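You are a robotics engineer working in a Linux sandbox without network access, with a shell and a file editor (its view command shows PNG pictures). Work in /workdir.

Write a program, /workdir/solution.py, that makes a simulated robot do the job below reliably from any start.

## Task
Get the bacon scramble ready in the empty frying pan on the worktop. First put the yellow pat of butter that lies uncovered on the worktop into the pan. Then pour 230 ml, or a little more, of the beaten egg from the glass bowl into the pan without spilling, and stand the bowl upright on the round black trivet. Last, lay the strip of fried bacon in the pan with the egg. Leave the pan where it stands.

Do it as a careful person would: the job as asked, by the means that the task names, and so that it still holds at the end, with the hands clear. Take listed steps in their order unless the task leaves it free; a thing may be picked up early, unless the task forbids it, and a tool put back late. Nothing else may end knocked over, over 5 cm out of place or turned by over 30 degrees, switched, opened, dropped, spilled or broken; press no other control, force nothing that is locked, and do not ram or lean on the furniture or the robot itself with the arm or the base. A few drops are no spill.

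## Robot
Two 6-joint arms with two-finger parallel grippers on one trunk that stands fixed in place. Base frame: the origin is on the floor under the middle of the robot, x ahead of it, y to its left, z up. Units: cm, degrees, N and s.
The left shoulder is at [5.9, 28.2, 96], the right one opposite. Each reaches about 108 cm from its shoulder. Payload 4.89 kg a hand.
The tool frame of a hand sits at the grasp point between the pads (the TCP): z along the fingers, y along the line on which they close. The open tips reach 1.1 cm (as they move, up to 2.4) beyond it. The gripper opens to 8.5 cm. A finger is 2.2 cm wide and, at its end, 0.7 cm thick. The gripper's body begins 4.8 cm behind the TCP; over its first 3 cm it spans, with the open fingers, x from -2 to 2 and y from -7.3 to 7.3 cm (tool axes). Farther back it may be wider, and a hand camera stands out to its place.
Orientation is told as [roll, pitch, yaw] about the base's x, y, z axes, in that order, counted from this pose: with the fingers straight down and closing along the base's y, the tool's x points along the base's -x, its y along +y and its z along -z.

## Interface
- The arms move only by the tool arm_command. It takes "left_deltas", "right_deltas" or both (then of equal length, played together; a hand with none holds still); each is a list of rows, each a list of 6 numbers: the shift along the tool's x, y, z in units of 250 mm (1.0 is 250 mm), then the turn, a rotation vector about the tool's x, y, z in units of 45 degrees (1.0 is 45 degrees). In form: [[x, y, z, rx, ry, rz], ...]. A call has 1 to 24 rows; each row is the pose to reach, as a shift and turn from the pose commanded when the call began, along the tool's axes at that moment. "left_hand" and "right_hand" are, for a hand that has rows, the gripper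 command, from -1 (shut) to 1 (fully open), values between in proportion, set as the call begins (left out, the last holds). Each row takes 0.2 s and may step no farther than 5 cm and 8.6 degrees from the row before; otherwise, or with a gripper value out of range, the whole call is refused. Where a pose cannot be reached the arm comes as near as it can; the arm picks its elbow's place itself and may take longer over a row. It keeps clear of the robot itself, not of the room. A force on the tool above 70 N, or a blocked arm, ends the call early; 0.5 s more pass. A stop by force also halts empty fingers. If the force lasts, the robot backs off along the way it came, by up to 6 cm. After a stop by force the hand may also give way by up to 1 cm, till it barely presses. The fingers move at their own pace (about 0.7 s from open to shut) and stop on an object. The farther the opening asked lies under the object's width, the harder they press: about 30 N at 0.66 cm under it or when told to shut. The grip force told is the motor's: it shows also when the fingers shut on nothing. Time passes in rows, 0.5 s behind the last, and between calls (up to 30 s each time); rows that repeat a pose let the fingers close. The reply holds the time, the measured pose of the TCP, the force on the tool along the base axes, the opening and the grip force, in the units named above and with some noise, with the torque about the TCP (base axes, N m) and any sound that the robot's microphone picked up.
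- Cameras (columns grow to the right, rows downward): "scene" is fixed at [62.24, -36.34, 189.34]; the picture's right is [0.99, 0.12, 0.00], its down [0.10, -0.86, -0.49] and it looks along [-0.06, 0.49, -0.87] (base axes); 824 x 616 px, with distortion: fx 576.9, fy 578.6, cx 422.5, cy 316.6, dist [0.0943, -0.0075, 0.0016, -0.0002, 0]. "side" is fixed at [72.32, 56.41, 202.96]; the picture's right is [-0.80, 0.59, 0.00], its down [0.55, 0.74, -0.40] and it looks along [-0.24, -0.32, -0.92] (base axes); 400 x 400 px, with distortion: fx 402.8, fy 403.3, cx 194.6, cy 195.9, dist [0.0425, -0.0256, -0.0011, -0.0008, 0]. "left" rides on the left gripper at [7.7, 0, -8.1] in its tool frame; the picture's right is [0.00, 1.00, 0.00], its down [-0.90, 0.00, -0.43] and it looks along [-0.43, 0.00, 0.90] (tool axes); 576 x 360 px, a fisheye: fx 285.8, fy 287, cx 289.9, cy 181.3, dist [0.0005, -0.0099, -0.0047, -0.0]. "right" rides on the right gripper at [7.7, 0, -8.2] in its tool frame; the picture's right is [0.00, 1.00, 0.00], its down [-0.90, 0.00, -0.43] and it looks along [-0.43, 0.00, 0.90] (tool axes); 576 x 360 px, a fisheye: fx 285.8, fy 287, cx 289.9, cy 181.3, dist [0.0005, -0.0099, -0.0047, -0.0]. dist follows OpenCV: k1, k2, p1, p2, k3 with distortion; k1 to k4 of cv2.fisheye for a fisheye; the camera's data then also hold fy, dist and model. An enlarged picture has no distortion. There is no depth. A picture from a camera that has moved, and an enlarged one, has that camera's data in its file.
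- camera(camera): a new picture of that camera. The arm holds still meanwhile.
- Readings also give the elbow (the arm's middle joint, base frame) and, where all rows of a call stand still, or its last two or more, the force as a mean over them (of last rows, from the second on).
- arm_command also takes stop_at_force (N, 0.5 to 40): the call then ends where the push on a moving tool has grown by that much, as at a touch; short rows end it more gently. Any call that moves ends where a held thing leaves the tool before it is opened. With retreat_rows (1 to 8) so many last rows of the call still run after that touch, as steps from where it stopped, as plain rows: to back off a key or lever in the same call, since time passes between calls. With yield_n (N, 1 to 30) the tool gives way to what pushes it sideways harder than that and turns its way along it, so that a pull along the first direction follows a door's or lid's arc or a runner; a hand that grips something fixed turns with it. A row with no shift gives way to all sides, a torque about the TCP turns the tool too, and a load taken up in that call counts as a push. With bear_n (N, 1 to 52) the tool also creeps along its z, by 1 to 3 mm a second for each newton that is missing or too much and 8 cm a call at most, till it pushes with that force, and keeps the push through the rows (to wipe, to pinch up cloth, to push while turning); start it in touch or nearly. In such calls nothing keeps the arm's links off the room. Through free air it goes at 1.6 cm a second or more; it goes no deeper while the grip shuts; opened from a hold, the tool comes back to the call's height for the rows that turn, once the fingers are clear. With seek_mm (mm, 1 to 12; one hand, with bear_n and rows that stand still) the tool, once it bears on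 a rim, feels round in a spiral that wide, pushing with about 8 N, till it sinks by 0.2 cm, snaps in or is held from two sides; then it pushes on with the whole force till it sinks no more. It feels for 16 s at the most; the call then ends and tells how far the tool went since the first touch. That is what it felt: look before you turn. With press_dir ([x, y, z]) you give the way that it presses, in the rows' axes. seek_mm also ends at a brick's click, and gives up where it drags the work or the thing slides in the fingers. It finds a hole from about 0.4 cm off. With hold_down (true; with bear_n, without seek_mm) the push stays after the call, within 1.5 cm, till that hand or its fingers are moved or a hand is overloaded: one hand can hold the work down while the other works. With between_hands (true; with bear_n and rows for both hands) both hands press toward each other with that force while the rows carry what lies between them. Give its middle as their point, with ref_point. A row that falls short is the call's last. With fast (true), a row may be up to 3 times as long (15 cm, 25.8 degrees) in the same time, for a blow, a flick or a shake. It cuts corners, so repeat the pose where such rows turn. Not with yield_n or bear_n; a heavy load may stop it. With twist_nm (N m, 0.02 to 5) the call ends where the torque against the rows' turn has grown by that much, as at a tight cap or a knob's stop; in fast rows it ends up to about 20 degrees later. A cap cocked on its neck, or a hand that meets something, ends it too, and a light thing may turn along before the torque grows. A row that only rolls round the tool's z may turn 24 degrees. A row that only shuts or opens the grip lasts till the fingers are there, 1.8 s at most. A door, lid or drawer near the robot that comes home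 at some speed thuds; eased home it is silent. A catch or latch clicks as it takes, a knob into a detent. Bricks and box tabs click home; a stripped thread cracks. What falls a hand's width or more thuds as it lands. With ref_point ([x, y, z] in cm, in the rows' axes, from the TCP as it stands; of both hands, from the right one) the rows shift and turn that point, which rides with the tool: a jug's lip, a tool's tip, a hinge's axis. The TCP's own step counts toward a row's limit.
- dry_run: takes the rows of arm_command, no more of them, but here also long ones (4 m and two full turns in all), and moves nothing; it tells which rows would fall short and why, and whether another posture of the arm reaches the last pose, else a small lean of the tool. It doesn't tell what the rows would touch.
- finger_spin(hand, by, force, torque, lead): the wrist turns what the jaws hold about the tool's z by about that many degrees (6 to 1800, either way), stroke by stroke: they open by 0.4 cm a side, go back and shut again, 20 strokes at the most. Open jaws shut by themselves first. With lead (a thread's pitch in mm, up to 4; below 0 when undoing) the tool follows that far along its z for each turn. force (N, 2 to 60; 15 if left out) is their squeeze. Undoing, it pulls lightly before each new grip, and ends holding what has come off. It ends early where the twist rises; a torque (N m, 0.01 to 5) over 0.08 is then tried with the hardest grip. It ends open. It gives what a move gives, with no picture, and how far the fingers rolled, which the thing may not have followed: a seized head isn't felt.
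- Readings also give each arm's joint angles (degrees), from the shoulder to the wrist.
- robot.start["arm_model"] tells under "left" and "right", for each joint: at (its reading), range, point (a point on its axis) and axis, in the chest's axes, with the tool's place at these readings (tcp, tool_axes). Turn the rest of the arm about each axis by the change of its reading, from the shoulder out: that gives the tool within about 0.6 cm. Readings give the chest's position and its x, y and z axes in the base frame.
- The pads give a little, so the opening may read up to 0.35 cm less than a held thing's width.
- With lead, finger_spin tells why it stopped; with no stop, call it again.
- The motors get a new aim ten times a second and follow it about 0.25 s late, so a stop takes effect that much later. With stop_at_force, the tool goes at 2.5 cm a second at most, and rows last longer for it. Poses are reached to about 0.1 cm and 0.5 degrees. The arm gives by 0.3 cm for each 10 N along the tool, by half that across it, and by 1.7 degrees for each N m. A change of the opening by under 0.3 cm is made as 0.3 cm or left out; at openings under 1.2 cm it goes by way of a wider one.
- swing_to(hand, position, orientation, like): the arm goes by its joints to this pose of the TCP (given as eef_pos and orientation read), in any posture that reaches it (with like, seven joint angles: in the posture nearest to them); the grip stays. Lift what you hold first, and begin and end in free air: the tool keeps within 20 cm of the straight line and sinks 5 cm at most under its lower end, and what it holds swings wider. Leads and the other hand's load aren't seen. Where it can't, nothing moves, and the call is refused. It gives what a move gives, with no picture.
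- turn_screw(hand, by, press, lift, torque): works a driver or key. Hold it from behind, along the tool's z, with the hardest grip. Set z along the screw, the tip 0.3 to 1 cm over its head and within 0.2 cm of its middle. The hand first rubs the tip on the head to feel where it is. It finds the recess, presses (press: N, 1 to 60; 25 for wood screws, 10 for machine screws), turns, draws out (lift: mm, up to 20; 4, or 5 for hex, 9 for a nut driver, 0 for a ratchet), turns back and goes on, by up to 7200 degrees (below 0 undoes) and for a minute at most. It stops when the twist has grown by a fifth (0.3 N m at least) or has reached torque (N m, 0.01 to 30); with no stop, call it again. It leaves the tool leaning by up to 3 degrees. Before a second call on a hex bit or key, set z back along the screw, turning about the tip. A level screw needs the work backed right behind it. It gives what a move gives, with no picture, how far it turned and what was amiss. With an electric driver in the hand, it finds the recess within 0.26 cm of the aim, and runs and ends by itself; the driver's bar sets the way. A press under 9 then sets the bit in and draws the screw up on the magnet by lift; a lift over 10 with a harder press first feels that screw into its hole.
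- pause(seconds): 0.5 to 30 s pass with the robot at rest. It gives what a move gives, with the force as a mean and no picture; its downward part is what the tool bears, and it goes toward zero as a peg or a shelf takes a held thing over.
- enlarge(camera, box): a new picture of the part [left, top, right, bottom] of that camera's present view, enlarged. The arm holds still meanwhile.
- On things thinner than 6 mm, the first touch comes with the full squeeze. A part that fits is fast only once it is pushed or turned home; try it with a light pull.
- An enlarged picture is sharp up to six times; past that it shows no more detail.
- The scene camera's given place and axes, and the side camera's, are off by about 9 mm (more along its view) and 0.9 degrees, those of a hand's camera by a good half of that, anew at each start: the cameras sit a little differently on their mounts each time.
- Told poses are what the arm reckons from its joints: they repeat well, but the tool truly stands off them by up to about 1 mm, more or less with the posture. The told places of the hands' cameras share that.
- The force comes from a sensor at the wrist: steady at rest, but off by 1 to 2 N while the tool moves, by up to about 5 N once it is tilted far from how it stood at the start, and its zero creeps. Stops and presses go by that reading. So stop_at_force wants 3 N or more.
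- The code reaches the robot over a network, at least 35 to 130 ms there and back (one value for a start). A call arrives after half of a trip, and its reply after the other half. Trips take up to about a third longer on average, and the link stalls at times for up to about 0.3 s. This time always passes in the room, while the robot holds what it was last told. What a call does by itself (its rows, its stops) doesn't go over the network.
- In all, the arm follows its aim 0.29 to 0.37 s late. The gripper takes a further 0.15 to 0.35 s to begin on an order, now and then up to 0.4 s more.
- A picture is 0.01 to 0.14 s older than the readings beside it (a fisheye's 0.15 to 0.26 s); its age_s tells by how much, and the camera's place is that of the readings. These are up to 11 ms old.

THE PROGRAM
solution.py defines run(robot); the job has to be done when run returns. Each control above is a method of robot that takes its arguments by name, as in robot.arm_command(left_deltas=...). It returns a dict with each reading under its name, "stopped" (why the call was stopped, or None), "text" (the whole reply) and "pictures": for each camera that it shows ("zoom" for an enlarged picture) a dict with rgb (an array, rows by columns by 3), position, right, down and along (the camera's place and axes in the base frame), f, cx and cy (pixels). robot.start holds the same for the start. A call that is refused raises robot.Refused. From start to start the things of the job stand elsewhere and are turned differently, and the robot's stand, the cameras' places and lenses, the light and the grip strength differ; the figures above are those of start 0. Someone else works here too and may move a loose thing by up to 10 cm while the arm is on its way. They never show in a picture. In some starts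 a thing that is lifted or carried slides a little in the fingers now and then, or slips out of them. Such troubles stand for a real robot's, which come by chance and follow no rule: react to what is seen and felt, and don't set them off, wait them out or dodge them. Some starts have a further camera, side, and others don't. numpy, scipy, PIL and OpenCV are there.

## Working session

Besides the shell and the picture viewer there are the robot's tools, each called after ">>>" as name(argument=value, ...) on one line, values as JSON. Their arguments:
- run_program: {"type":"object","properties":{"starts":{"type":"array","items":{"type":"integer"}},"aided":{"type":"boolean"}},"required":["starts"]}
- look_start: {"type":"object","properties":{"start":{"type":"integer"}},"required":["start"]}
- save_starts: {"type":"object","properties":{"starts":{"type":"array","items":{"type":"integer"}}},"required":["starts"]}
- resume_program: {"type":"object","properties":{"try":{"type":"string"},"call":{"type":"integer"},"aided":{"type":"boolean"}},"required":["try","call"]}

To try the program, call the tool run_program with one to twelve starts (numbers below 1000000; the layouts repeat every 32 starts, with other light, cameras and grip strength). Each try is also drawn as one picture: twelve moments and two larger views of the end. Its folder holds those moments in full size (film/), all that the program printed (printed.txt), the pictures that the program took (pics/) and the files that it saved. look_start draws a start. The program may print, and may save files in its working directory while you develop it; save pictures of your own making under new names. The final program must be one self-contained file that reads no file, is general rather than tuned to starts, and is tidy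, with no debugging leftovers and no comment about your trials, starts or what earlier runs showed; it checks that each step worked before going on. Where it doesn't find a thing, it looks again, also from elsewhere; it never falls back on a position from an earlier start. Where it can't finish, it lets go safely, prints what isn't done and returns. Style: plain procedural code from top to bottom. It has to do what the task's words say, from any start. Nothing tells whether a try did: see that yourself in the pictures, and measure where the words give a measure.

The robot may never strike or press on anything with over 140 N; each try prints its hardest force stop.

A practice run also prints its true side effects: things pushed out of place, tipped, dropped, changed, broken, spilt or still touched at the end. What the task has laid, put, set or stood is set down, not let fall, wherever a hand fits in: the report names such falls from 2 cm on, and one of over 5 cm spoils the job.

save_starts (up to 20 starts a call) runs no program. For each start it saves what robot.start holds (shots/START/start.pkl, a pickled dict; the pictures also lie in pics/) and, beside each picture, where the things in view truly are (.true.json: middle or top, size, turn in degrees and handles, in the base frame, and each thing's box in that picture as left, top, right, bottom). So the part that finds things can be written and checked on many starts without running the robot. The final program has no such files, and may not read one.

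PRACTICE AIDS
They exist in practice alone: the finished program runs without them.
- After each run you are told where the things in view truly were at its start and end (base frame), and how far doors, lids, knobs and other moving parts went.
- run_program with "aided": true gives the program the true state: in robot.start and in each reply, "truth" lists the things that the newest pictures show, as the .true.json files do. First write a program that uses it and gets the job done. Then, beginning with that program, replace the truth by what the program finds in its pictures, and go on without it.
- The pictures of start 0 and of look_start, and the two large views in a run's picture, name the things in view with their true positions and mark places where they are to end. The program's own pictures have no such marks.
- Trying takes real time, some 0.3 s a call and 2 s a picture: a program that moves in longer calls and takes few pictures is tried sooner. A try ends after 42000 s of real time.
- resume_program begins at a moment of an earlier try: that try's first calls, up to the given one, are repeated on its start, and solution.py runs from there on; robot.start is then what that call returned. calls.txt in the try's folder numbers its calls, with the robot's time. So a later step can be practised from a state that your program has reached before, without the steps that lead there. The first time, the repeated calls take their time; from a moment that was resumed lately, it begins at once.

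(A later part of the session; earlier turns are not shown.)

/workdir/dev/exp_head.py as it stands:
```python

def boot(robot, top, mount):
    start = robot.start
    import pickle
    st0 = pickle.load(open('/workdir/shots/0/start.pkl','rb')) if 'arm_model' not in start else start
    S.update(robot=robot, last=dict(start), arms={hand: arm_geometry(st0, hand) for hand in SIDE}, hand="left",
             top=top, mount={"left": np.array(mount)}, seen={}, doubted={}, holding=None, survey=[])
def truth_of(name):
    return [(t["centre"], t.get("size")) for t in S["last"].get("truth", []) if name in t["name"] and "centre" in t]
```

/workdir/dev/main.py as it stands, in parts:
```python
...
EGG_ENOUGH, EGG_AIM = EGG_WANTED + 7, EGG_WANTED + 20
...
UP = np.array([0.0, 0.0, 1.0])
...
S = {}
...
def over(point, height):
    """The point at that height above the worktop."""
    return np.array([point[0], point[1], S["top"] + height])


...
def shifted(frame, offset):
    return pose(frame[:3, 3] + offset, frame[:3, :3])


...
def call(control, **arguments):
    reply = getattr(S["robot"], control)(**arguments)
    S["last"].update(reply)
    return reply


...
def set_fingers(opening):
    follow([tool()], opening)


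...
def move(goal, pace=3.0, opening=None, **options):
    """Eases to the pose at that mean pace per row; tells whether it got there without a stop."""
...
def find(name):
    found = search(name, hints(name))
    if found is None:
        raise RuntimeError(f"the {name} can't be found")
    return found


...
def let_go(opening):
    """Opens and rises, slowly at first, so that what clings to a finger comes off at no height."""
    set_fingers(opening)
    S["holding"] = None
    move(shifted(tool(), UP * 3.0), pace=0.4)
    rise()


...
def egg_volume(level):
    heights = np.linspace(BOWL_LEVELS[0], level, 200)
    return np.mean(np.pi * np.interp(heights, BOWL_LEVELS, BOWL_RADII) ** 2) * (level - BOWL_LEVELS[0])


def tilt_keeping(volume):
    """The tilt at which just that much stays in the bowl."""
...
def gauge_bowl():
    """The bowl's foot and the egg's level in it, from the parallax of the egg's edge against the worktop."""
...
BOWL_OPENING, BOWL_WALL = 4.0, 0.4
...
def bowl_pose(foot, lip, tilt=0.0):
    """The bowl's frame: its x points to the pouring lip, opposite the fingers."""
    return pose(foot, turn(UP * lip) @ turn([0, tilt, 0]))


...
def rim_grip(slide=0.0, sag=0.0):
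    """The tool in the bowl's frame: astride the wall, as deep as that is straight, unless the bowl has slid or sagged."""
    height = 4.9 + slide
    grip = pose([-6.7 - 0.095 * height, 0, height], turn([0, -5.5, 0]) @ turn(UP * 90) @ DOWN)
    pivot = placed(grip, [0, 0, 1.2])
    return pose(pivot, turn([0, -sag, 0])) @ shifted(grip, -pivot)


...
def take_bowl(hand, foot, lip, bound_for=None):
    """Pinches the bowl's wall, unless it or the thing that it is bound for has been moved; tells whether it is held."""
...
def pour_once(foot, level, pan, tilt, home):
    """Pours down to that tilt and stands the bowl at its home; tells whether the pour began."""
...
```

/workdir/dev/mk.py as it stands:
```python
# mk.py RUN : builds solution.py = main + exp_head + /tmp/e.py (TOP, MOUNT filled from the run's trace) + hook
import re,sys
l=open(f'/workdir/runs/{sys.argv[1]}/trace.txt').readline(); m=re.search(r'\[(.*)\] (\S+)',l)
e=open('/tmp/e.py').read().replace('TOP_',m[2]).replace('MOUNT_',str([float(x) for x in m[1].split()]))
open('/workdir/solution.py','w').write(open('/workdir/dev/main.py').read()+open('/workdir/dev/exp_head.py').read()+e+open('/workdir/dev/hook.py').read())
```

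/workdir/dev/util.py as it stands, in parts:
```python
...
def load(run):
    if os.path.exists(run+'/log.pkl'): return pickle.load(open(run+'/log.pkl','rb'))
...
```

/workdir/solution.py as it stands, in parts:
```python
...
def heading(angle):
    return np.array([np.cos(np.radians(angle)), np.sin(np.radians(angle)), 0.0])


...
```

View /workdir/dev/m0.jpg

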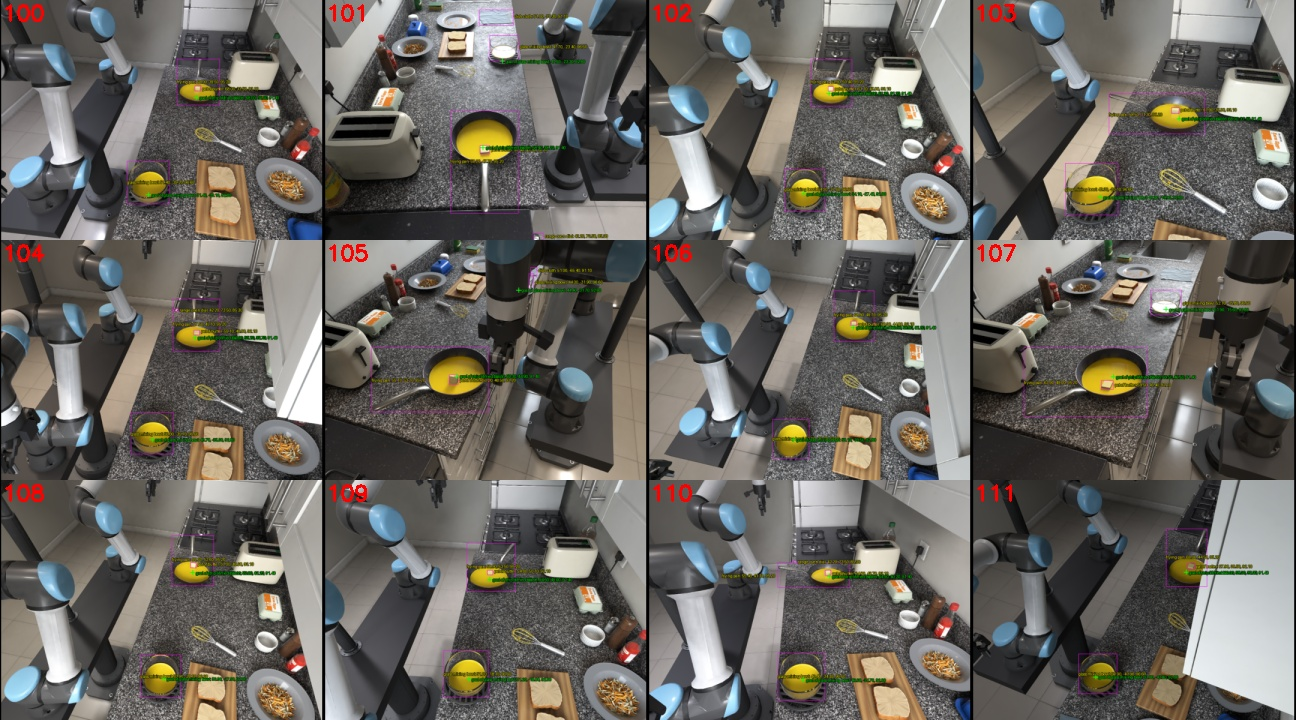

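```bash
cd /workdir; python3 - <<'E'
import cv2,glob,numpy as np,json
f=sorted(glob.glob('runs/032_start109/pics/*_left.png'))[1:]
print([(i,round(json.load(open(p[:-3]+'json'))['position'][2])) for i,p in enumerate(f) if 16<i<36])
ims=[]
for i in (20,21,22,23):
    im=cv2.resize(cv2.imread(f[i]),None,fx=0.55,fy=0.55,interpolation=cv2.INTER_AREA); cv2.putText(im,str(i),(2,20),0,0.7,(0,0,255),2); ims.append(im)
cv2.imwrite('dev/m0.jpg',np.hstack(ims))
E
cat > /tmp/e.py <<'E'
def run(robot):
    boot(robot, TOP_, MOUNT_)
    S["seen"].update(trivet={"at":over((46.1,-30.1),1.8)}, bowl={"at":over((73,15),3)}, pan={"at":over((63,40),4.8)})
    def weigh(foot):
        out=[]; frame=bowl_pose(foot,-70)@rim_grip()
        take_bowl("left",foot,-70); set_fingers(BOWL_OPENING)
        fz=lambda: call("pause",seconds=3)["left_wrist_force"][2]
        for k in range(6):
            z0=fz(); set_fingers(0); move(shifted(frame,UP*0.8),0.5); w=fz(); move(shifted(frame,UP*0.1),0.3); set_fingers(BOWL_OPENING); move(frame,0.3); out.append((z0+fz())/2-w)
        let_go(BOWL_OPENING); print(np.round(out,2)); return np.mean(out)
    foot,level=gauge_bowl(); w0=weigh(foot)
    foot,level=gauge_bowl(); v0=egg_volume(level)
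    pour_once(foot,level,find("pan")["at"],tilt_keeping(v0-EGG_AIM),foot)
    foot,level=gauge_bowl(); w1=weigh(foot)
    print("by camera %.0f ml; by weight %.0f g"%(v0-egg_volume(level),(w0-w1)/9.81*1000))
E
python3 dev/mk.py 029_start18; grep -n "find butter" runs/029_start18/trace.txt | cut -c1-40; awk '$2>=128 && $2<136' runs/029_start18/calls.txt | tr '\n' ';'
```

```text
[(17, 121), (18, 110), (19, 110), (20, 104), (21, 105), (22, 106), (23, 106), (24, 107), (25, 115), (26, 115), (27, 115), (28, 115), (29, 121), (30, 110), (31, 110), (32, 104), (33, 105), (34, 105), (35, 111)]
6:68 find butter [52.95  5.01] s 0.85 a 
13:132 find butter [62.98 46.93] s 0.85 
73 128.8 s pause;74 128.9 s camera;75 130.5 s arm_command;76 131.6 s pause;77 131.7 s camera;78 135.7 s arm_command;
```

View /workdir/dev/m0.jpg

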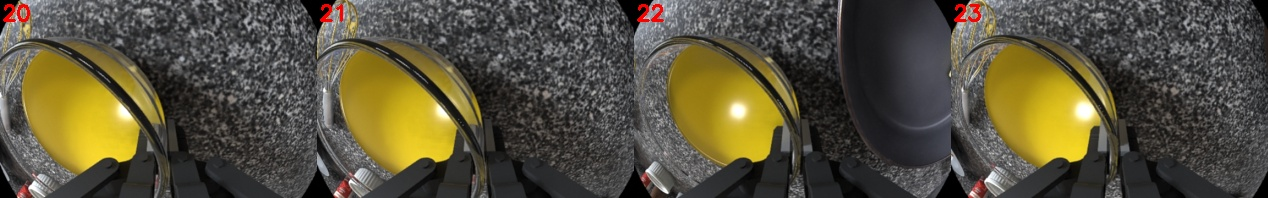

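>>> resume_program(try="029_start18", call=77)

```text
start 18: the program ran to its end; ended at 531 s after 213 calls; force stops 0; side effects: none; picture: runs/033_start18/film.png
truly, at the start (base frame, cm): pat of butter middle [53.0, 5.0, 91.7]; pan top [63.0, 40.0, 91.4], turned 90.0 degrees; glass mixing bowl middle [73.0, 15.0, 94.8], turned -90.0 degrees; frying pan middle [63.0, 49.5, 95.2], turned 90.0 degrees; trivet top [46.1, -30.1, 92.8], turned -28.0 degrees; strip of fried bacon middle [41.5, 15.0, 91.3], turned -95.0 degrees; trivet middle [46.1, -30.1, 91.9], turned -28.0 degrees; whisk middle [75.0, 0.1, 93.0], turned 159.0 degrees; slice of thick bread middle [74.5, -21.0, 93.8]; bread board middle [75.0, -27.0, 91.8], turned -90.0 degrees
truly, at the end (base frame, cm): pat of butter middle [63.0, 46.8, 93.1]; pan top [63.0, 40.0, 91.4], turned 90.0 degrees; glass mixing bowl middle [73.1, 14.7, 94.8], turned -95.0 degrees; frying pan middle [63.0, 49.5, 95.2], turned 90.0 degrees; trivet top [46.1, -30.1, 92.8], turned -28.0 degrees; strip of fried bacon middle [41.5, 15.0, 91.3], turned -95.0 degrees; whisk middle [75.0, 0.1, 93.0], turned 159.0 degrees; egg carton lid middle [101.5, 28.0, 96.9], turned to -0.0 degrees (shut 0.0, open 150.0); egg carton middle [101.5, 28.0, 92.7], turned -90.0 degrees; ramekin middle [98.2, 6.0, 93.3], turned -90.0 degrees; toaster browning dial middle [81.7, 53.5, 94.8], turned to 100.0 degrees (shut 0.0, open 250.0); top drawer middle [69.1, 45.0, 77.6], slid to 0.0 (shut 0.0, open 63.0); salt shaker middle [107.5, 11.5, 95.4], turned -90.0 degrees; toaster cancel button middle [82.0, 59.5, 94.8], slid to -0.0 (shut 0.0, open 0.2); pepper mill middle [107.0, 4.0, 100.0], turned -90.0 degrees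; toaster lever middle [92.6, 56.5, 103.6], slid to -0.0 (shut 0.0, open 7.6)
truly, parts that move: toaster browning dial turns from 0 (shut) to 250 (open) degrees: 100 at the start, 100 to 100 on the way, 100 at the end; top drawer slides from 0 (shut) to 630 (open) mm: 0 at the start, 0 to 0 on the way, 0 at the end; toaster cancel button slides from 0 (shut) to 2 (open) mm: -0 at the start, -0 to -0 on the way, -0 at the end; toaster lever slides from 0 (shut) to 76 (open) mm: -0 at the start, -0 to -0 on the way, -0 at the end; egg carton lid turns from 0 (shut) to 150 (open) degrees: -0 at the start, -0 to -0 on the way, -0 at the end; second drawer slides from 0 (shut) to 630 (open) mm: 0 at the start, 0 to 0 on the way, 0 at the end; range oven dial turns from 0 (shut) to 260 (open) degrees: 0 at the start, 0 to 0 on the way, 0 at the end
[10.1   8.05  8.8   8.1   9.15  9.15]
[7.   6.35 6.6  7.95 6.9  6.4 ]
by camera 249 ml; by weight 206 g
```

```bash
cd /workdir; cat > /tmp/e.py <<'E'
def run(robot):
    boot(robot, TOP_, MOUNT_)
    S["seen"].update(trivet={"at":over((46.1,-30.1),1.8)}, bowl={"at":over((73,15),3)}, pan={"at":over((63,40),4.8)})
    def wr():
        call("pause",seconds=1); r=[call("pause",seconds=1) for _ in range(3)]
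        return np.mean([[x["left_wrist_force"][2], np.array(x["left_torque"])@heading(20)/0.0717] for x in r],0)
    def weigh(foot):
        out=[]; frame=bowl_pose(foot,-70)@rim_grip(); up=shifted(frame,UP*1.2)
        take_bowl("left",foot,-70); set_fingers(BOWL_OPENING)
        for k in range(16):
            move(up,0.5); z=wr(); move(frame,0.4); set_fingers(0)
            move(up,0.5); w=wr(); move(shifted(frame,UP*0.05),0.3); set_fingers(BOWL_OPENING); out.append(w-z)
        let_go(BOWL_OPENING); out=np.abs(out); print(np.round(out.T,1)); return out.mean(0), out.std(0,ddof=1)/4
    foot,level=gauge_bowl(); w0,e0=weigh(foot)
    foot,level=gauge_bowl(); v0=egg_volume(level)
    pour_once(foot,level,find("pan")["at"],tilt_keeping(v0-EGG_AIM),foot)
    foot,level=gauge_bowl(); w1,e1=weigh(foot)
    print("by camera %.0f ml"%(v0-egg_volume(level)),"by force, torque (g)",np.round((w0-w1)/0.00981),"+-",np.round(np.hypot(e0,e1)/0.00981), w0, w1, v0)
E
python3 dev/mk.py 029_start18
```

```text
(no output)
```

>>> resume_program(try="029_start18", call=77)

```text
start 18: the program ran to its end; ended at 1016 s after 566 calls; force stops 0; side effects: none; picture: runs/034_start18/film.png
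truly, at the start (base frame, cm): pat of butter middle [53.0, 5.0, 91.7]; pan top [63.0, 40.0, 91.4], turned 90.0 degrees; glass mixing bowl middle [73.0, 15.0, 94.8], turned -90.0 degrees; frying pan middle [63.0, 49.5, 95.2], turned 90.0 degrees; trivet top [46.1, -30.1, 92.8], turned -28.0 degrees; strip of fried bacon middle [41.5, 15.0, 91.3], turned -95.0 degrees; trivet middle [46.1, -30.1, 91.9], turned -28.0 degrees; whisk middle [75.0, 0.1, 93.0], turned 159.0 degrees; slice of thick bread middle [74.5, -21.0, 93.8]; bread board middle [75.0, -27.0, 91.8], turned -90.0 degrees
truly, at the end (base frame, cm): pat of butter middle [63.0, 46.8, 93.1]; pan top [63.0, 40.0, 91.4], turned 90.0 degrees; glass mixing bowl middle [73.1, 14.7, 94.8], turned -97.0 degrees; frying pan middle [63.0, 49.5, 95.2], turned 90.0 degrees; trivet top [46.1, -30.1, 92.8], turned -28.0 degrees; strip of fried bacon middle [41.5, 15.0, 91.3], turned -95.0 degrees; whisk middle [75.0, 0.1, 93.0], turned 159.0 degrees; egg carton lid middle [101.5, 28.0, 96.9], turned to -0.0 degrees (shut 0.0, open 150.0); egg carton middle [101.5, 28.0, 92.7], turned -90.0 degrees; ramekin middle [98.2, 6.0, 93.3], turned -90.0 degrees; toaster browning dial middle [81.7, 53.5, 94.8], turned to 100.0 degrees (shut 0.0, open 250.0); top drawer middle [69.1, 45.0, 77.6], slid to 0.0 (shut 0.0, open 63.0); salt shaker middle [107.5, 11.5, 95.4], turned -90.0 degrees; pepper mill middle [107.0, 4.0, 100.0], turned -90.0 degrees; toaster cancel button middle [82.0, 59.5, 94.8], slid to -0.0 (shut 0.0, open 0.2); toaster lever middle [92.6, 56.5, 103.6], slid to -0.0 (shut 0.0, open 7.6)
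truly, parts that move: toaster browning dial turns from 0 (shut) to 250 (open) degrees: 100 at the start, 100 to 100 on the way, 100 at the end; toaster cancel button slides from 0 (shut) to 2 (open) mm: -0 at the start, -0 to -0 on the way, -0 at the end; toaster lever slides from 0 (shut) to 76 (open) mm: -0 at the start, -0 to -0 on the way, -0 at the end; top drawer slides from 0 (shut) to 630 (open) mm: 0 at the start, 0 to 0 on the way, 0 at the end; egg carton lid turns from 0 (shut) to 150 (open) degrees: -0 at the start, -0 to -0 on the way, -0 at the end; second drawer slides from 0 (shut) to 630 (open) mm: 0 at the start, 0 to 0 on the way, 0 at the end; range oven dial turns from 0 (shut) to 260 (open) degrees: 0 at the start, 0 to 0 on the way, 0 at the end
[[ 8.4  8.2  8.5  8.2  8.6  8.9  8.7  8.7  8.3  8.2  8.6  8.   8.1  7.6
   8.4  8.7]
 [ 9.6  7.   8.5  8.7  6.7  7.6  9.1  7.6  9.4  7.5  9.2  9.3  8.4 10.
   9.1  8.7]]
[[6.5 6.1 6.2 6.3 6.  5.8 6.5 6.2 6.3 5.9 6.5 6.  6.  5.4 5.7 4.5]
 [6.3 5.7 5.9 7.  5.1 5.  6.9 6.  5.8 8.1 5.5 7.5 4.3 5.  5.6 6.2]]
by camera 251 ml by force, torque (g) [245. 258.] +- [15. 35.] [8.39166667 8.51836844] [5.98958333 5.99023411] 447.1513461828411
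```

```bash
cd /workdir; cat > /tmp/e.py <<'E'
def run(robot):
    boot(robot, TOP_, MOUNT_)
    S["seen"].update(trivet={"at":over((46.1,-30.1),1.8)}, bowl={"at":over((73,15),3)}, pan={"at":over((63,40),4.8)})
    def wr():
        call("pause",seconds=0.5); return np.mean([call("pause",seconds=0.6)["left_wrist_force"][2] for _ in range(2)])
    def weigh(foot):
        Z=[];W=[]
        for block in range(2):
            frame=bowl_pose(foot,-70)@rim_grip(); up=shifted(frame,UP*1.2)
            take_bowl("left",foot,-70); set_fingers(2.0); move(up,0.6); z=[wr()]; w=[]
            for k in range(20):
                move(frame,0.6); set_fingers(0); move(up,0.6); w.append(wr())
                move(shifted(frame,UP*0.05),0.4); set_fingers(2.0); move(up,0.6); z.append(wr())
            W+=list((np.array(z[1:])+z[:-1])/2-w); let_go(BOWL_OPENING)
            foot,level=gauge_bowl()
        print("%.0f ml: mean %.2f median %.2f +- %.2f"%(egg_volume(level),np.mean(W),np.median(W),np.std(W,ddof=1)/len(W)**0.5)); return foot,level
    foot,level=weigh(gauge_bowl()[0])
    pour_once(foot,level,find("pan")["at"],72,foot)
    weigh(gauge_bowl()[0])
E
python3 dev/mk.py 029_start18
```

```text
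(no output)
```

>>> resume_program(try="029_start18", call=77)

```text
start 18: the program ran to its end; ended at 1669 s after 1159 calls; force stops 0; side effects: none; picture: runs/035_start18/film.png
truly, at the start (base frame, cm): pat of butter middle [53.0, 5.0, 91.7]; pan top [63.0, 40.0, 91.4], turned 90.0 degrees; glass mixing bowl middle [73.0, 15.0, 94.8], turned -90.0 degrees; frying pan middle [63.0, 49.5, 95.2], turned 90.0 degrees; trivet top [46.1, -30.1, 92.8], turned -28.0 degrees; strip of fried bacon middle [41.5, 15.0, 91.3], turned -95.0 degrees; trivet middle [46.1, -30.1, 91.9], turned -28.0 degrees; whisk middle [75.0, 0.1, 93.0], turned 159.0 degrees; slice of thick bread middle [74.5, -21.0, 93.8]; bread board middle [75.0, -27.0, 91.8], turned -90.0 degrees
truly, at the end (base frame, cm): pat of butter middle [63.0, 46.8, 93.1]; pan top [63.0, 40.0, 91.4], turned 90.0 degrees; glass mixing bowl middle [73.4, 14.7, 94.8], turned -97.0 degrees; frying pan middle [63.0, 49.5, 95.2], turned 90.0 degrees; trivet top [46.1, -30.1, 92.8], turned -28.0 degrees; strip of fried bacon middle [41.5, 15.0, 91.3], turned -95.0 degrees; whisk middle [75.0, 0.1, 93.0], turned 159.0 degrees; ramekin middle [98.2, 6.0, 93.3], turned -90.0 degrees; slice of thick bread middle [74.5, -21.0, 93.8]; egg carton lid middle [101.5, 28.0, 96.9], turned to -0.0 degrees (shut 0.0, open 150.0); egg carton middle [101.5, 28.0, 92.7], turned -90.0 degrees; top drawer middle [69.1, 45.0, 77.6], slid to 0.0 (shut 0.0, open 63.0); dish cloth middle [51.0, -65.4, 91.1], its own corners [[38.9, -55.8, 91.1], [41.0, -76.2, 91.1], [61.7, -74.2, 91.5], [59.6, -53.9, 91.1]], 100% lying open; pepper mill middle [107.0, 4.0, 100.0], turned -90.0 degrees; salt shaker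 middle [107.5, 11.5, 95.4], turned -90.0 degrees; bread board middle [75.0, -27.0, 91.8], turned -90.0 degrees
truly, parts that move: toaster browning dial turns from 0 (shut) to 250 (open) degrees: 100 at the start, 100 to 100 on the way, 100 at the end; toaster cancel button slides from 0 (shut) to 2 (open) mm: -0 at the start, -0 to -0 on the way, -0 at the end; toaster lever slides from 0 (shut) to 76 (open) mm: -0 at the start, -0 to -0 on the way, -0 at the end; top drawer slides from 0 (shut) to 630 (open) mm: 0 at the start, 0 to 0 on the way, 0 at the end; egg carton lid turns from 0 (shut) to 150 (open) degrees: -0 at the start, -0 to -0 on the way, -0 at the end; second drawer slides from 0 (shut) to 630 (open) mm: 0 at the start, 0 to 0 on the way, 0 at the end; range oven dial turns from 0 (shut) to 260 (open) degrees: 0 at the start, 0 to 0 on the way, 0 at the end
447 ml: mean 8.29 median 8.44 +- 0.07
62 ml: mean 4.75 median 4.69 +- 0.07
```

```bash
cd /workdir; cat > /tmp/e.py <<'E'
def run(robot):
    global rim_in_place
    boot(robot, TOP_, MOUNT_)
    S["seen"].update(trivet={"at":over((46.1,-30.1),1.8)}, bowl={"at":over((73,15),3)}, pan={"at":over((63,40),4.8)})
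    rim_in_place=lambda n: True
    foot,level=gauge_bowl(); v0=egg_volume(level)
    pour_once(foot,level,over((57,4),4.8),tilt_keeping(v0-EGG_AIM),foot)
    try:
        foot,l1=gauge_bowl(); print("by camera %.0f -> %.0f = %.0f ml"%(v0,egg_volume(l1),v0-egg_volume(l1)))
    except RuntimeError as e: print(v0,e)
E
python3 dev/mk.py 029_start18
```

```text
(no output)
```

>>> resume_program(try="029_start18", call=77)

```text
start 18: the program ran to its end; ended at 244 s after 77 calls; force stops 0; side effects: spilled 236 ml or g; something was spilt; picture: runs/036_start18/film.png
truly, at the start (base frame, cm): pat of butter middle [53.0, 5.0, 91.7]; pan top [63.0, 40.0, 91.4], turned 90.0 degrees; glass mixing bowl middle [73.0, 15.0, 94.8], turned -90.0 degrees; frying pan middle [63.0, 49.5, 95.2], turned 90.0 degrees; trivet top [46.1, -30.1, 92.8], turned -28.0 degrees; strip of fried bacon middle [41.5, 15.0, 91.3], turned -95.0 degrees; trivet middle [46.1, -30.1, 91.9], turned -28.0 degrees; whisk middle [75.0, 0.1, 93.0], turned 159.0 degrees; slice of thick bread middle [74.5, -21.0, 93.8]; bread board middle [75.0, -27.0, 91.8], turned -90.0 degrees
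truly, at the end (base frame, cm): pat of butter middle [63.0, 46.8, 93.1]; pan top [63.0, 40.0, 91.4], turned 90.0 degrees; glass mixing bowl middle [73.0, 14.9, 94.8], turned -90.0 degrees; frying pan middle [63.0, 49.5, 95.2], turned 90.0 degrees; trivet top [46.1, -30.1, 92.8], turned -28.0 degrees; strip of fried bacon middle [41.5, 15.0, 91.3], turned -95.0 degrees; whisk middle [75.0, 0.1, 93.0], turned 159.0 degrees; ramekin middle [98.2, 6.0, 93.3], turned -90.0 degrees; slice of thick bread middle [74.5, -21.0, 93.8]; egg carton lid middle [101.5, 28.0, 96.9], turned to -0.0 degrees (shut 0.0, open 150.0); top drawer middle [69.1, 45.0, 77.6], slid to 0.0 (shut 0.0, open 63.0); egg carton middle [101.5, 28.0, 92.7], turned -90.0 degrees; dish cloth middle [51.0, -65.4, 91.1], its own corners [[38.9, -55.8, 91.1], [41.0, -76.2, 91.1], [61.7, -74.2, 91.5], [59.6, -53.9, 91.1]], 100% lying open; bread board middle [75.0, -27.0, 91.8], turned -90.0 degrees; toaster browning dial middle [81.7, 53.5, 94.8], turned to 100.0 degrees (shut 0.0, open 250.0); pepper mill middle [107.0, 4.0, 100.0], turned -90.0 degrees
truly, parts that move: toaster browning dial turns from 0 (shut) to 250 (open) degrees: 100 at the start, 100 to 100 on the way, 100 at the end; toaster cancel button slides from 0 (shut) to 2 (open) mm: -0 at the start, -0 to -0 on the way, -0 at the end; toaster lever slides from 0 (shut) to 76 (open) mm: -0 at the start, -0 to -0 on the way, -0 at the end; top drawer slides from 0 (shut) to 630 (open) mm: 0 at the start, 0 to 0 on the way, 0 at the end; egg carton lid turns from 0 (shut) to 150 (open) degrees: -0 at the start, -0 to -0 on the way, -0 at the end; second drawer slides from 0 (shut) to 630 (open) mm: 0 at the start, 0 to 0 on the way, 0 at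 the end
by camera 447 -> 196 = 251 ml
```

```bash
cd /workdir; wc -l dev/main.py; sed -n 1,420p dev/main.py
```

```text
1148 dev/main.py
"""Bacon scramble: butter into the pan, egg poured in, bowl onto the trivet, bacon into the pan.

Lengths are in cm, angles in degrees and volumes in ml. A pose is a 4x4 frame in the base frame.
"""
import cv2
import numpy as np
from scipy import ndimage, optimize, signal
from scipy.spatial.transform import Rotation

EGG_WANTED = 230
EGG_ENOUGH, EGG_AIM = EGG_WANTED + 7, EGG_WANTED + 20

PAN_RADIUS, PAN_HEIGHT, PAN_FLOOR = 13.1, 4.8, 0.4
TRIVET_RADIUS, TRIVET_HEIGHT = 9.0, 1.8
RIMS = {"pan": (PAN_RADIUS - 0.45, PAN_RADIUS + 0.05, PAN_HEIGHT), "trivet": (TRIVET_RADIUS - 1.0, TRIVET_RADIUS + 0.1, TRIVET_HEIGHT)}
BUTTER, BACON = (3.3, 3.3, 1.4), (15.6, 3.4, 0.6)
BOWL_RADIUS, BOWL_HEIGHT = 7.7, 7.5
BOWL_LEVELS = np.array([0.55, 0.70, 1.25, 1.79, 2.55, 3.20, 3.95, 7.5])
BOWL_RADII = np.array([5.9, 6.01, 6.32, 6.61, 6.93, 7.05, 7.12, 7.3])
BOWL_OUTSIDE = np.array([[4.8, 0, 0], [6.2, 0, 0.5], [7.0, 0, 1.7], [7.5, 0, 3.2], [7.5, 0, 7.5]])
EGG_HEAD = 0.65  # how far the thick egg stands over the lip when it stops running

WORKTOP_MIDDLE, WORKTOP_HALF = (64, 5), (34, 62)
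CAMERA_IN_TOOL, CAMERA_LEAN = np.array([7.7, 0.0, -8.1]), 25.5
DOWN = np.diag([-1.0, 1.0, -1.0])
UP = np.array([0.0, 0.0, 1.0])
SIDE = {"left": 1.0, "right": -1.0}
S = {}


# ---------------------------------------------------------------- geometry

def turn(vector):
    return Rotation.from_rotvec(np.asarray(vector, float), degrees=True).as_matrix()


def turn_vector(matrix):
    return Rotation.from_matrix(matrix).as_rotvec(degrees=True)


def heading(angle):
    return np.array([np.cos(np.radians(angle)), np.sin(np.radians(angle)), 0.0])


def bearing(vector):
    return float(np.degrees(np.arctan2(vector[1], vector[0])))


def wrap(angle):
    return (angle + 180.0) % 360.0 - 180.0


def apart(first, second):
    return float(np.hypot(first[0] - second[0], first[1] - second[1]))


def over(point, height):
    """The point at that height above the worktop."""
    return np.array([point[0], point[1], S["top"] + height])


def pose(position, axes):
    frame = np.eye(4)
    frame[:3, :3] = axes
    frame[:3, 3] = position
    return frame


def shifted(frame, offset):
    return pose(frame[:3, 3] + offset, frame[:3, :3])


def placed(frame, points):
    return np.asarray(points) @ frame[:3, :3].T + frame[:3, 3]


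def down_pose(position, yaw=0.0, pitch=0.0):
    return pose(position, turn(UP * yaw) @ turn([0, pitch, 0]) @ DOWN)


def yaw_of(frame):
    return wrap(bearing(frame[:3, 1]) - 90)


def ring(centre, radii, angles):
    outward = np.stack([np.cos(np.radians(angles)), np.sin(np.radians(angles)), 0 * angles], -1)
    return np.asarray(centre) + outward[:, None] * np.atleast_1d(radii)[None, :, None]


# ---------------------------------------------------------------- arms

def arm_geometry(start, hand):
    model = start["arm_model"][hand]
    points = np.array(model["point"]) + start["chest position"]
    tcp = np.array(model["tcp"]) + start["chest position"]
    across, spoke = np.array(model["axis"][1]), np.array(model["axis"][5]) * SIDE[hand]
    upper, fore = (np.linalg.norm(np.cross(points[b] - points[a], across)) for a, b in ((1, 3), (3, 4)))
    wrist = points[5] + spoke * ((tcp - points[5]) @ spoke)
    return {"base": points[0], "upper": upper, "fore": fore, "offset": (wrist - points[0]) @ across,
            "spoke": np.linalg.norm(wrist - points[5]), "hand": np.linalg.norm(tcp - wrist),
            "range": np.array(model["range"])[[0, 1, 3, 4, 5, 6]]}


def joints_for(hand, frames):
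    """The six joint angles for each pose, elbow up; not a number where it is out of reach."""
    arm, side = S["arms"][hand], SIDE[hand]
    x_axis, z_axis = frames[:, :3, 0], frames[:, :3, 2]
    wrist = frames[:, :3, 3] - arm["hand"] * z_axis - arm["base"]
    with np.errstate(invalid="ignore"):
        swing = np.arctan2(wrist[:, 1], wrist[:, 0]) - np.arcsin(arm["offset"] / np.hypot(wrist[:, 0], wrist[:, 1]))
        out = np.stack([np.cos(swing), np.sin(swing), 0 * swing], -1)
        across = np.cross(UP, out)
        spoke = np.cross(z_axis, across)
        spoke /= np.linalg.norm(spoke, axis=1, keepdims=True)
        end = wrist - arm["spoke"] * spoke
        reach, rise = (end * out).sum(1), end[:, 2]
        upper, fore = arm["upper"], arm["fore"]
        elbow = np.arccos((reach ** 2 + rise ** 2 - upper ** 2 - fore ** 2) / (2 * upper * fore))
        shoulder = np.arctan2(reach, rise) - np.arctan2(fore * np.sin(elbow), upper + fore * np.cos(elbow))
        dip = np.arctan2(-spoke[:, 2], (spoke * out).sum(1))
        lean = np.arcsin((z_axis * across).sum(1))
        roll = np.arctan2((np.cross(-spoke, x_axis) * z_axis).sum(1), (-spoke * x_axis).sum(1))
    return np.degrees(np.stack([-side * swing, shoulder, elbow, shoulder + elbow - dip, np.pi / 2 + side * lean, -side * roll], -1))


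def arm_point(hand, joints, upper, fore):
    """The point that lies these shares along the upper arm and the forearm."""
    arm, (swing, shoulder, elbow) = S["arms"][hand], np.radians(joints[:, :3].T)
    in_plane = upper * arm["upper"] * np.exp(1j * shoulder) + fore * arm["fore"] * np.exp(1j * (shoulder + elbow))
    from_above = (in_plane.imag + 1j * arm["offset"]) * np.exp(-1j * SIDE[hand] * swing)
    return arm["base"] + np.stack([from_above.real, from_above.imag, in_plane.real], -1)


def parking_pose(hand):
    return down_pose(over((25, 66 * SIDE[hand]), 34))


def reachable(hand, frames):
    """Whether the arm holds all these poses with joint room to spare, clear of the wall cupboard and the parked arm."""
    frames, other = np.array(frames), "left" if hand == "right" else "right"
    arm, joints = S["arms"][hand], joints_for(hand, frames)
    parked = arm_point(other, joints_for(other, parking_pose(other)[None]), np.linspace(0, 1, 12), 0)
    twist = np.array([yaw_of(frame) for frame in frames]) + SIDE[hand] * joints[:, 0]
    wrist = frames[:, :3, 3] - arm["hand"] * frames[:, :3, 2]
    return bool(np.all((joints > arm["range"][:, 0] + 5) & (joints < arm["range"][:, 1] - 5))
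                and np.all(joints[:, 2] > 20) and np.all(np.abs(twist) < 168)
                and np.all((wrist[:, 0] < 66) | (wrist[:, 2] < S["top"] + 45))
                and np.all(np.linalg.norm(arm_point(hand, joints, 1, 1)[:, None] - parked, axis=2) > 19.5))


def call(control, **arguments):
    reply = getattr(S["robot"], control)(**arguments)
    S["last"].update(reply)
    return reply


def reading(name):
    return S["last"][S["hand"] + "_" + name]


def tool():
    return pose(reading("eef_pos"), Rotation.from_euler("xyz", reading("orientation"), degrees=True).as_matrix() @ DOWN)


def follow(frames, opening=None, **options):
    """Plays one row per pose; tells whether the call ran to its end."""
    steps = [np.linalg.inv(tool()) @ frame for frame in frames]
    options[S["hand"] + "_deltas"] = [np.append(step[:3, 3] / 25, turn_vector(step[:3, :3]) / 45).tolist() for step in steps]
    if opening is not None:
        options[S["hand"] + "_hand"] = float(np.clip(opening / 4.25 - 1, -1, 1))
    return not call("arm_command", **options)["stopped"]


def set_fingers(opening):
    follow([tool()], opening)


def straight_way(start, goal, shares):
    """Poses along the straight line, and the way's length; the yaw never winds through the back."""
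    first, last = yaw_of(start), yaw_of(goal)
    level = turn(-UP * first) @ start[:3, :3]
    lean = turn_vector(turn(-UP * last) @ goal[:3, :3] @ level.T)
    shift = goal[:3, 3] - start[:3, 3]
    frames = [pose(start[:3, 3] + s * shift, turn(UP * (first + s * (last - first))) @ turn(s * lean) @ level) for s in shares]
    return frames, max(np.linalg.norm(shift), (abs(last - first) + np.linalg.norm(lean)) / 1.7)


def step_back(towards):
    """Leaves the edge of the arm's room in one row, as the tiny first rows of an eased move would stick there."""
    follow(straight_way(tool(), towards, [3.0 / max(straight_way(tool(), towards, [])[1], 3.0)])[0])


def move(goal, pace=3.0, opening=None, **options):
    """Eases to the pose at that mean pace per row; tells whether it got there without a stop."""
    size = straight_way(tool(), goal, [])[1]
    legs = max(1, int(np.ceil(size / pace / 23)))
    share = np.linspace(0, 1, int(np.clip(np.ceil(size / legs / pace + 0.5), 2, 24)) + 1)[1:]
    for target in straight_way(tool(), goal, np.arange(1, legs + 1) / legs)[0]:
        start = tool()
        ran = follow(straight_way(start, target, share * share * (3 - 2 * share))[0], opening, **options)
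        if "out of reach" in S["last"]["text"]:
            step_back(start)
        if not ran or straight_way(tool(), target, [])[1] > 2.0:
            return False
    return True


def travel(goal, opening):
    """Takes the empty hand to the pose, by way of a place nearer to the arm's base if the straight way is out of reach."""
    start, shares = tool(), np.linspace(0.1, 0.9, 9)
    middle = straight_way(start, goal, [0.5])[0][0]
    inward = heading(bearing(S["arms"][S["hand"]]["base"] - middle[:3, 3]))
    for bend in (0, 5, 10, 16):
        via = shifted(middle, inward * bend)
        if reachable(S["hand"], straight_way(start, via, shares)[0] + straight_way(via, goal, shares)[0]):
            if bend:
                move(via, opening=opening)
            break
    return move(goal, opening=opening)


def feel_down(depth, force=4):
    """Lowers the hand slowly by up to that much; tells whether it touched."""
    return not move(shifted(tool(), -UP * depth), pace=0.2, stop_at_force=force)


def rise(height=14.0):
    if tool()[2, 3] < S["top"] + height - 1:
        move(pose(over(tool()[:3, 3], height), tool()[:3, :3]), pace=2.0)


def park():
    rise()
    travel(parking_pose(S["hand"]), 8.5)


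def use(hand):
    """Makes this the working hand, with the other one out of the way and the camera calibrated."""
    if hand != S["hand"]:
        park()
        S["hand"] = hand
    if hand not in S["mount"]:
        calibrate()


# ---------------------------------------------------------------- cameras

def camera_axes(view):
    return np.array([view["right"], view["down"], view["along"]]).T


def project(view, points):
    local = (np.asarray(points, float) - view["position"]) @ camera_axes(view)
    k = view.get("dist", np.zeros(5))
    if view.get("model") == "fisheye":
        radius = np.hypot(local[..., 0], local[..., 1]) + 1e-9
        angle = np.arctan2(radius, local[..., 2])
        square = np.minimum(angle, 1.4) ** 2
        scale = angle * (1 + square * (k[0] + square * (k[1] + square * (k[2] + square * k[3])))) / radius
        u, v = local[..., 0] * scale, local[..., 1] * scale
    else:
        depth = np.maximum(local[..., 2], 1e-3)
        x, y = local[..., 0] / depth, local[..., 1] / depth
        square = np.minimum(x * x + y * y, 1.5)
        scale = 1 + square * (k[0] + square * (k[1] + square * k[4]))
        u = x * scale + 2 * k[2] * x * y + k[3] * (square + 2 * x * x)
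        v = y * scale + 2 * k[3] * x * y + k[2] * (square + 2 * y * y)
    return np.stack([view["f"] * u + view["cx"], view.get("fy", view["f"]) * v + view["cy"]], -1)


def sample(view, image, points):
    pixels = project(view, points).astype(np.float32)
    return cv2.remap(image, pixels[..., 0], pixels[..., 1], cv2.INTER_LINEAR, borderValue=0)


def on_level(view, directions, height):
    """Where rays, given in the camera's axes, meet that height."""
    directions = directions @ camera_axes(view).T
    return view["position"] + directions * (height - view["position"][2]) / directions[:, 2:]


def rays_to(view, points):
    return (points - view["position"]) @ camera_axes(view)


def remounted(view, mount):
    axes = camera_axes(view)
    right, down, along = (axes @ turn(mount[:3])).T
    return {**view, "position": view["position"] + axes @ mount[3:], "right": right, "down": down, "along": along}


def look():
    call("pause", seconds=0.5)
    picture = call("camera", camera=S["hand"])["pictures"][S["hand"]]
    return remounted(picture, S["mount"].get(S["hand"], np.zeros(6)))


def camera_pose(eye, yaw, pitch):
    frame = down_pose(eye, yaw, pitch)
    return shifted(frame, -frame[:3, :3] @ CAMERA_IN_TOOL)


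def looking_pose(eye, target, yaw):
    """The tool's pose that shows the target a little above the picture's middle, clear of the fingers."""
    ahead = np.degrees(np.arctan2((target - eye) @ heading(yaw), eye[2] - target[2]))
    return camera_pose(eye, yaw, CAMERA_LEAN - 8 - ahead)


def look_down_at(target, height, offsets=((0, 0, 0),), yaws=(0,)):
    """Pictures from above the target, as nearly overhead as an arm can get."""
    for back in (0, 4, 8, 13, 20):
        for hand in sorted(SIDE, key=lambda name: name != S["hand"]):
            eye = over(target, height) + back * heading(bearing(S["arms"][hand]["base"] - target))
            for yaw in (*yaws, -60 * SIDE[hand], 60 * SIDE[hand]):
                frames = [looking_pose(eye + offset, target, yaw) for offset in offsets]
                if reachable(hand, frames):
                    use(hand)
                    rise()
                    return [look_from(frame) for frame in frames]
    return []


def look_from(frame, opening=8.5):
    travel(frame, opening)
    return look()


def blur(image, sigma):
    return cv2.GaussianBlur(image, (0, 0), sigma)


def level_grid(centre, half, step, height):
    ticks = [middle + np.arange(-size, size + step / 2, step) for middle, size in zip(centre, np.broadcast_to(half, 2))]
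    x, y = np.meshgrid(*ticks, indexing="ij")
    return np.stack([x, y, np.full_like(x, height)], -1)


def robust_fit(misfit, guess, scale):
    guess = optimize.least_squares(misfit, guess, loss="soft_l1", f_scale=2 * scale).x
    return optimize.least_squares(misfit, guess, loss="cauchy", f_scale=scale)


# ---------------------------------------------------------------- calibration on the worktop's grain

def grain_matches(first, second, search):
    """Rows and columns of patches of the first map, and of the same patches in the second."""
    size, found = 18, []
    reach = size + search
    for row in range(reach, first.shape[0] - reach, 24):
        for column in range(reach, first.shape[1] - reach, 24):
            patch = first[row - size:row + size + 1, column - size:column + size + 1]
            if min(patch[:size].std(), patch[size:].std(), patch[:, :size].std(), patch[:, size:].std()) < 3:
                continue
            window = second[row - reach:row + reach + 1, column - reach:column + reach + 1]
            score = cv2.matchTemplate(window, patch, cv2.TM_CCOEFF_NORMED)
            _, best, _, (u, v) = cv2.minMaxLoc(score)
            if best > 0.7 and 0 < u < 2 * search and 0 < v < 2 * search:
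                du = (score[v, u + 1] - score[v, u - 1]) / (4 * best - 2 * (score[v, u + 1] + score[v, u - 1]) + 1e-9)
                dv = (score[v + 1, u] - score[v - 1, u]) / (4 * best - 2 * (score[v + 1, u] + score[v - 1, u]) + 1e-9)
                found.append([[row, column, 0], [row + v + dv - search, column + u + du - search, 0]])
    return np.array(found).reshape(-1, 2, 3)


def grain_pairs(views, centre, height, search):
    """For each two views, their rays to the same specks of the worktop."""
    step = 0.12
    grid = level_grid(centre, 24, step, height)
    maps = [sample(view, view["rgb"].mean(2, dtype=np.float32), grid) for view in views]
    maps = [blur(flat, 1.0) - blur(flat, 5.0) for flat in maps]
    pairs = []
    for a in range(len(views)):
        for b in range(a):
            ends = grid[0, 0] + grain_matches(maps[a], maps[b], search) * step
            pairs.append((a, rays_to(views[a], ends[:, 0]), b, rays_to(views[b], ends[:, 1])))
    return pairs


def pair_gaps(pairs, views, height):
    return np.concatenate([(on_level(views[a], first, height) - on_level(views[b], second, height))[:, :2].ravel()
                           for a, first, b, second in pairs])


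def calibrate():
    """Finds how the working hand's camera sits on its mount, and the worktop's height."""
    side, pictures = SIDE[S["hand"]], []
    for forward in (0, 5):
        for x, y, height, yaw, pitch in ((52, 35, 31, -20, 20), (56, 16, 29, -80, -10), (56, 0, 29, 80, 10), (48, -15, 29, 0, 0)):
            pictures.append(look_from(camera_pose(over((x + forward, y * side), height), yaw * side, pitch)))
        guess = np.append(np.zeros(6), S["top"])
        for search in (25, 5):
            pairs = grain_pairs([remounted(p, guess[:6]) for p in pictures], (52, 10 * side), guess[6], search)
            fit = robust_fit(lambda v: np.append(v[:6] * 0.05, pair_gaps(pairs, [remounted(p, v[:6]) for p in pictures], v[6])), guess, 0.03)
            guess = fit.x
        if len(fit.fun) > 200 and np.median(np.abs(fit.fun)) < 0.04:
            if not S["mount"]:
                S["top"] = guess[6]
            S["mount"][S["hand"]] = guess[:6]
            S["survey"] += [remounted(p, guess[:6]) for p in pictures]
            return
    raise RuntimeError("the hand's camera can't be calibrated")


def aligned(pictures, centre):
    """The views, each nudged till the worktop's grain agrees between them."""
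    def nudged(values):
        return [remounted(p, v) for p, v in zip(pictures, values.reshape(-1, 6))]

    def misfit(values):
        moved = nudged(values)
        lifted = sum(m["position"][2] - p["position"][2] for m, p in zip(moved, pictures))
        return np.concatenate([values * 0.1, [lifted * 10], pair_gaps(pairs, moved, S["top"])])

    views = pictures
    for search in (8, 3):
        pairs = grain_pairs(views, centre, S["top"], search)
        views = nudged(robust_fit(misfit, np.zeros(6 * len(pictures)), 0.02).x)
    return views


# ---------------------------------------------------------------- spotting things in a picture
```

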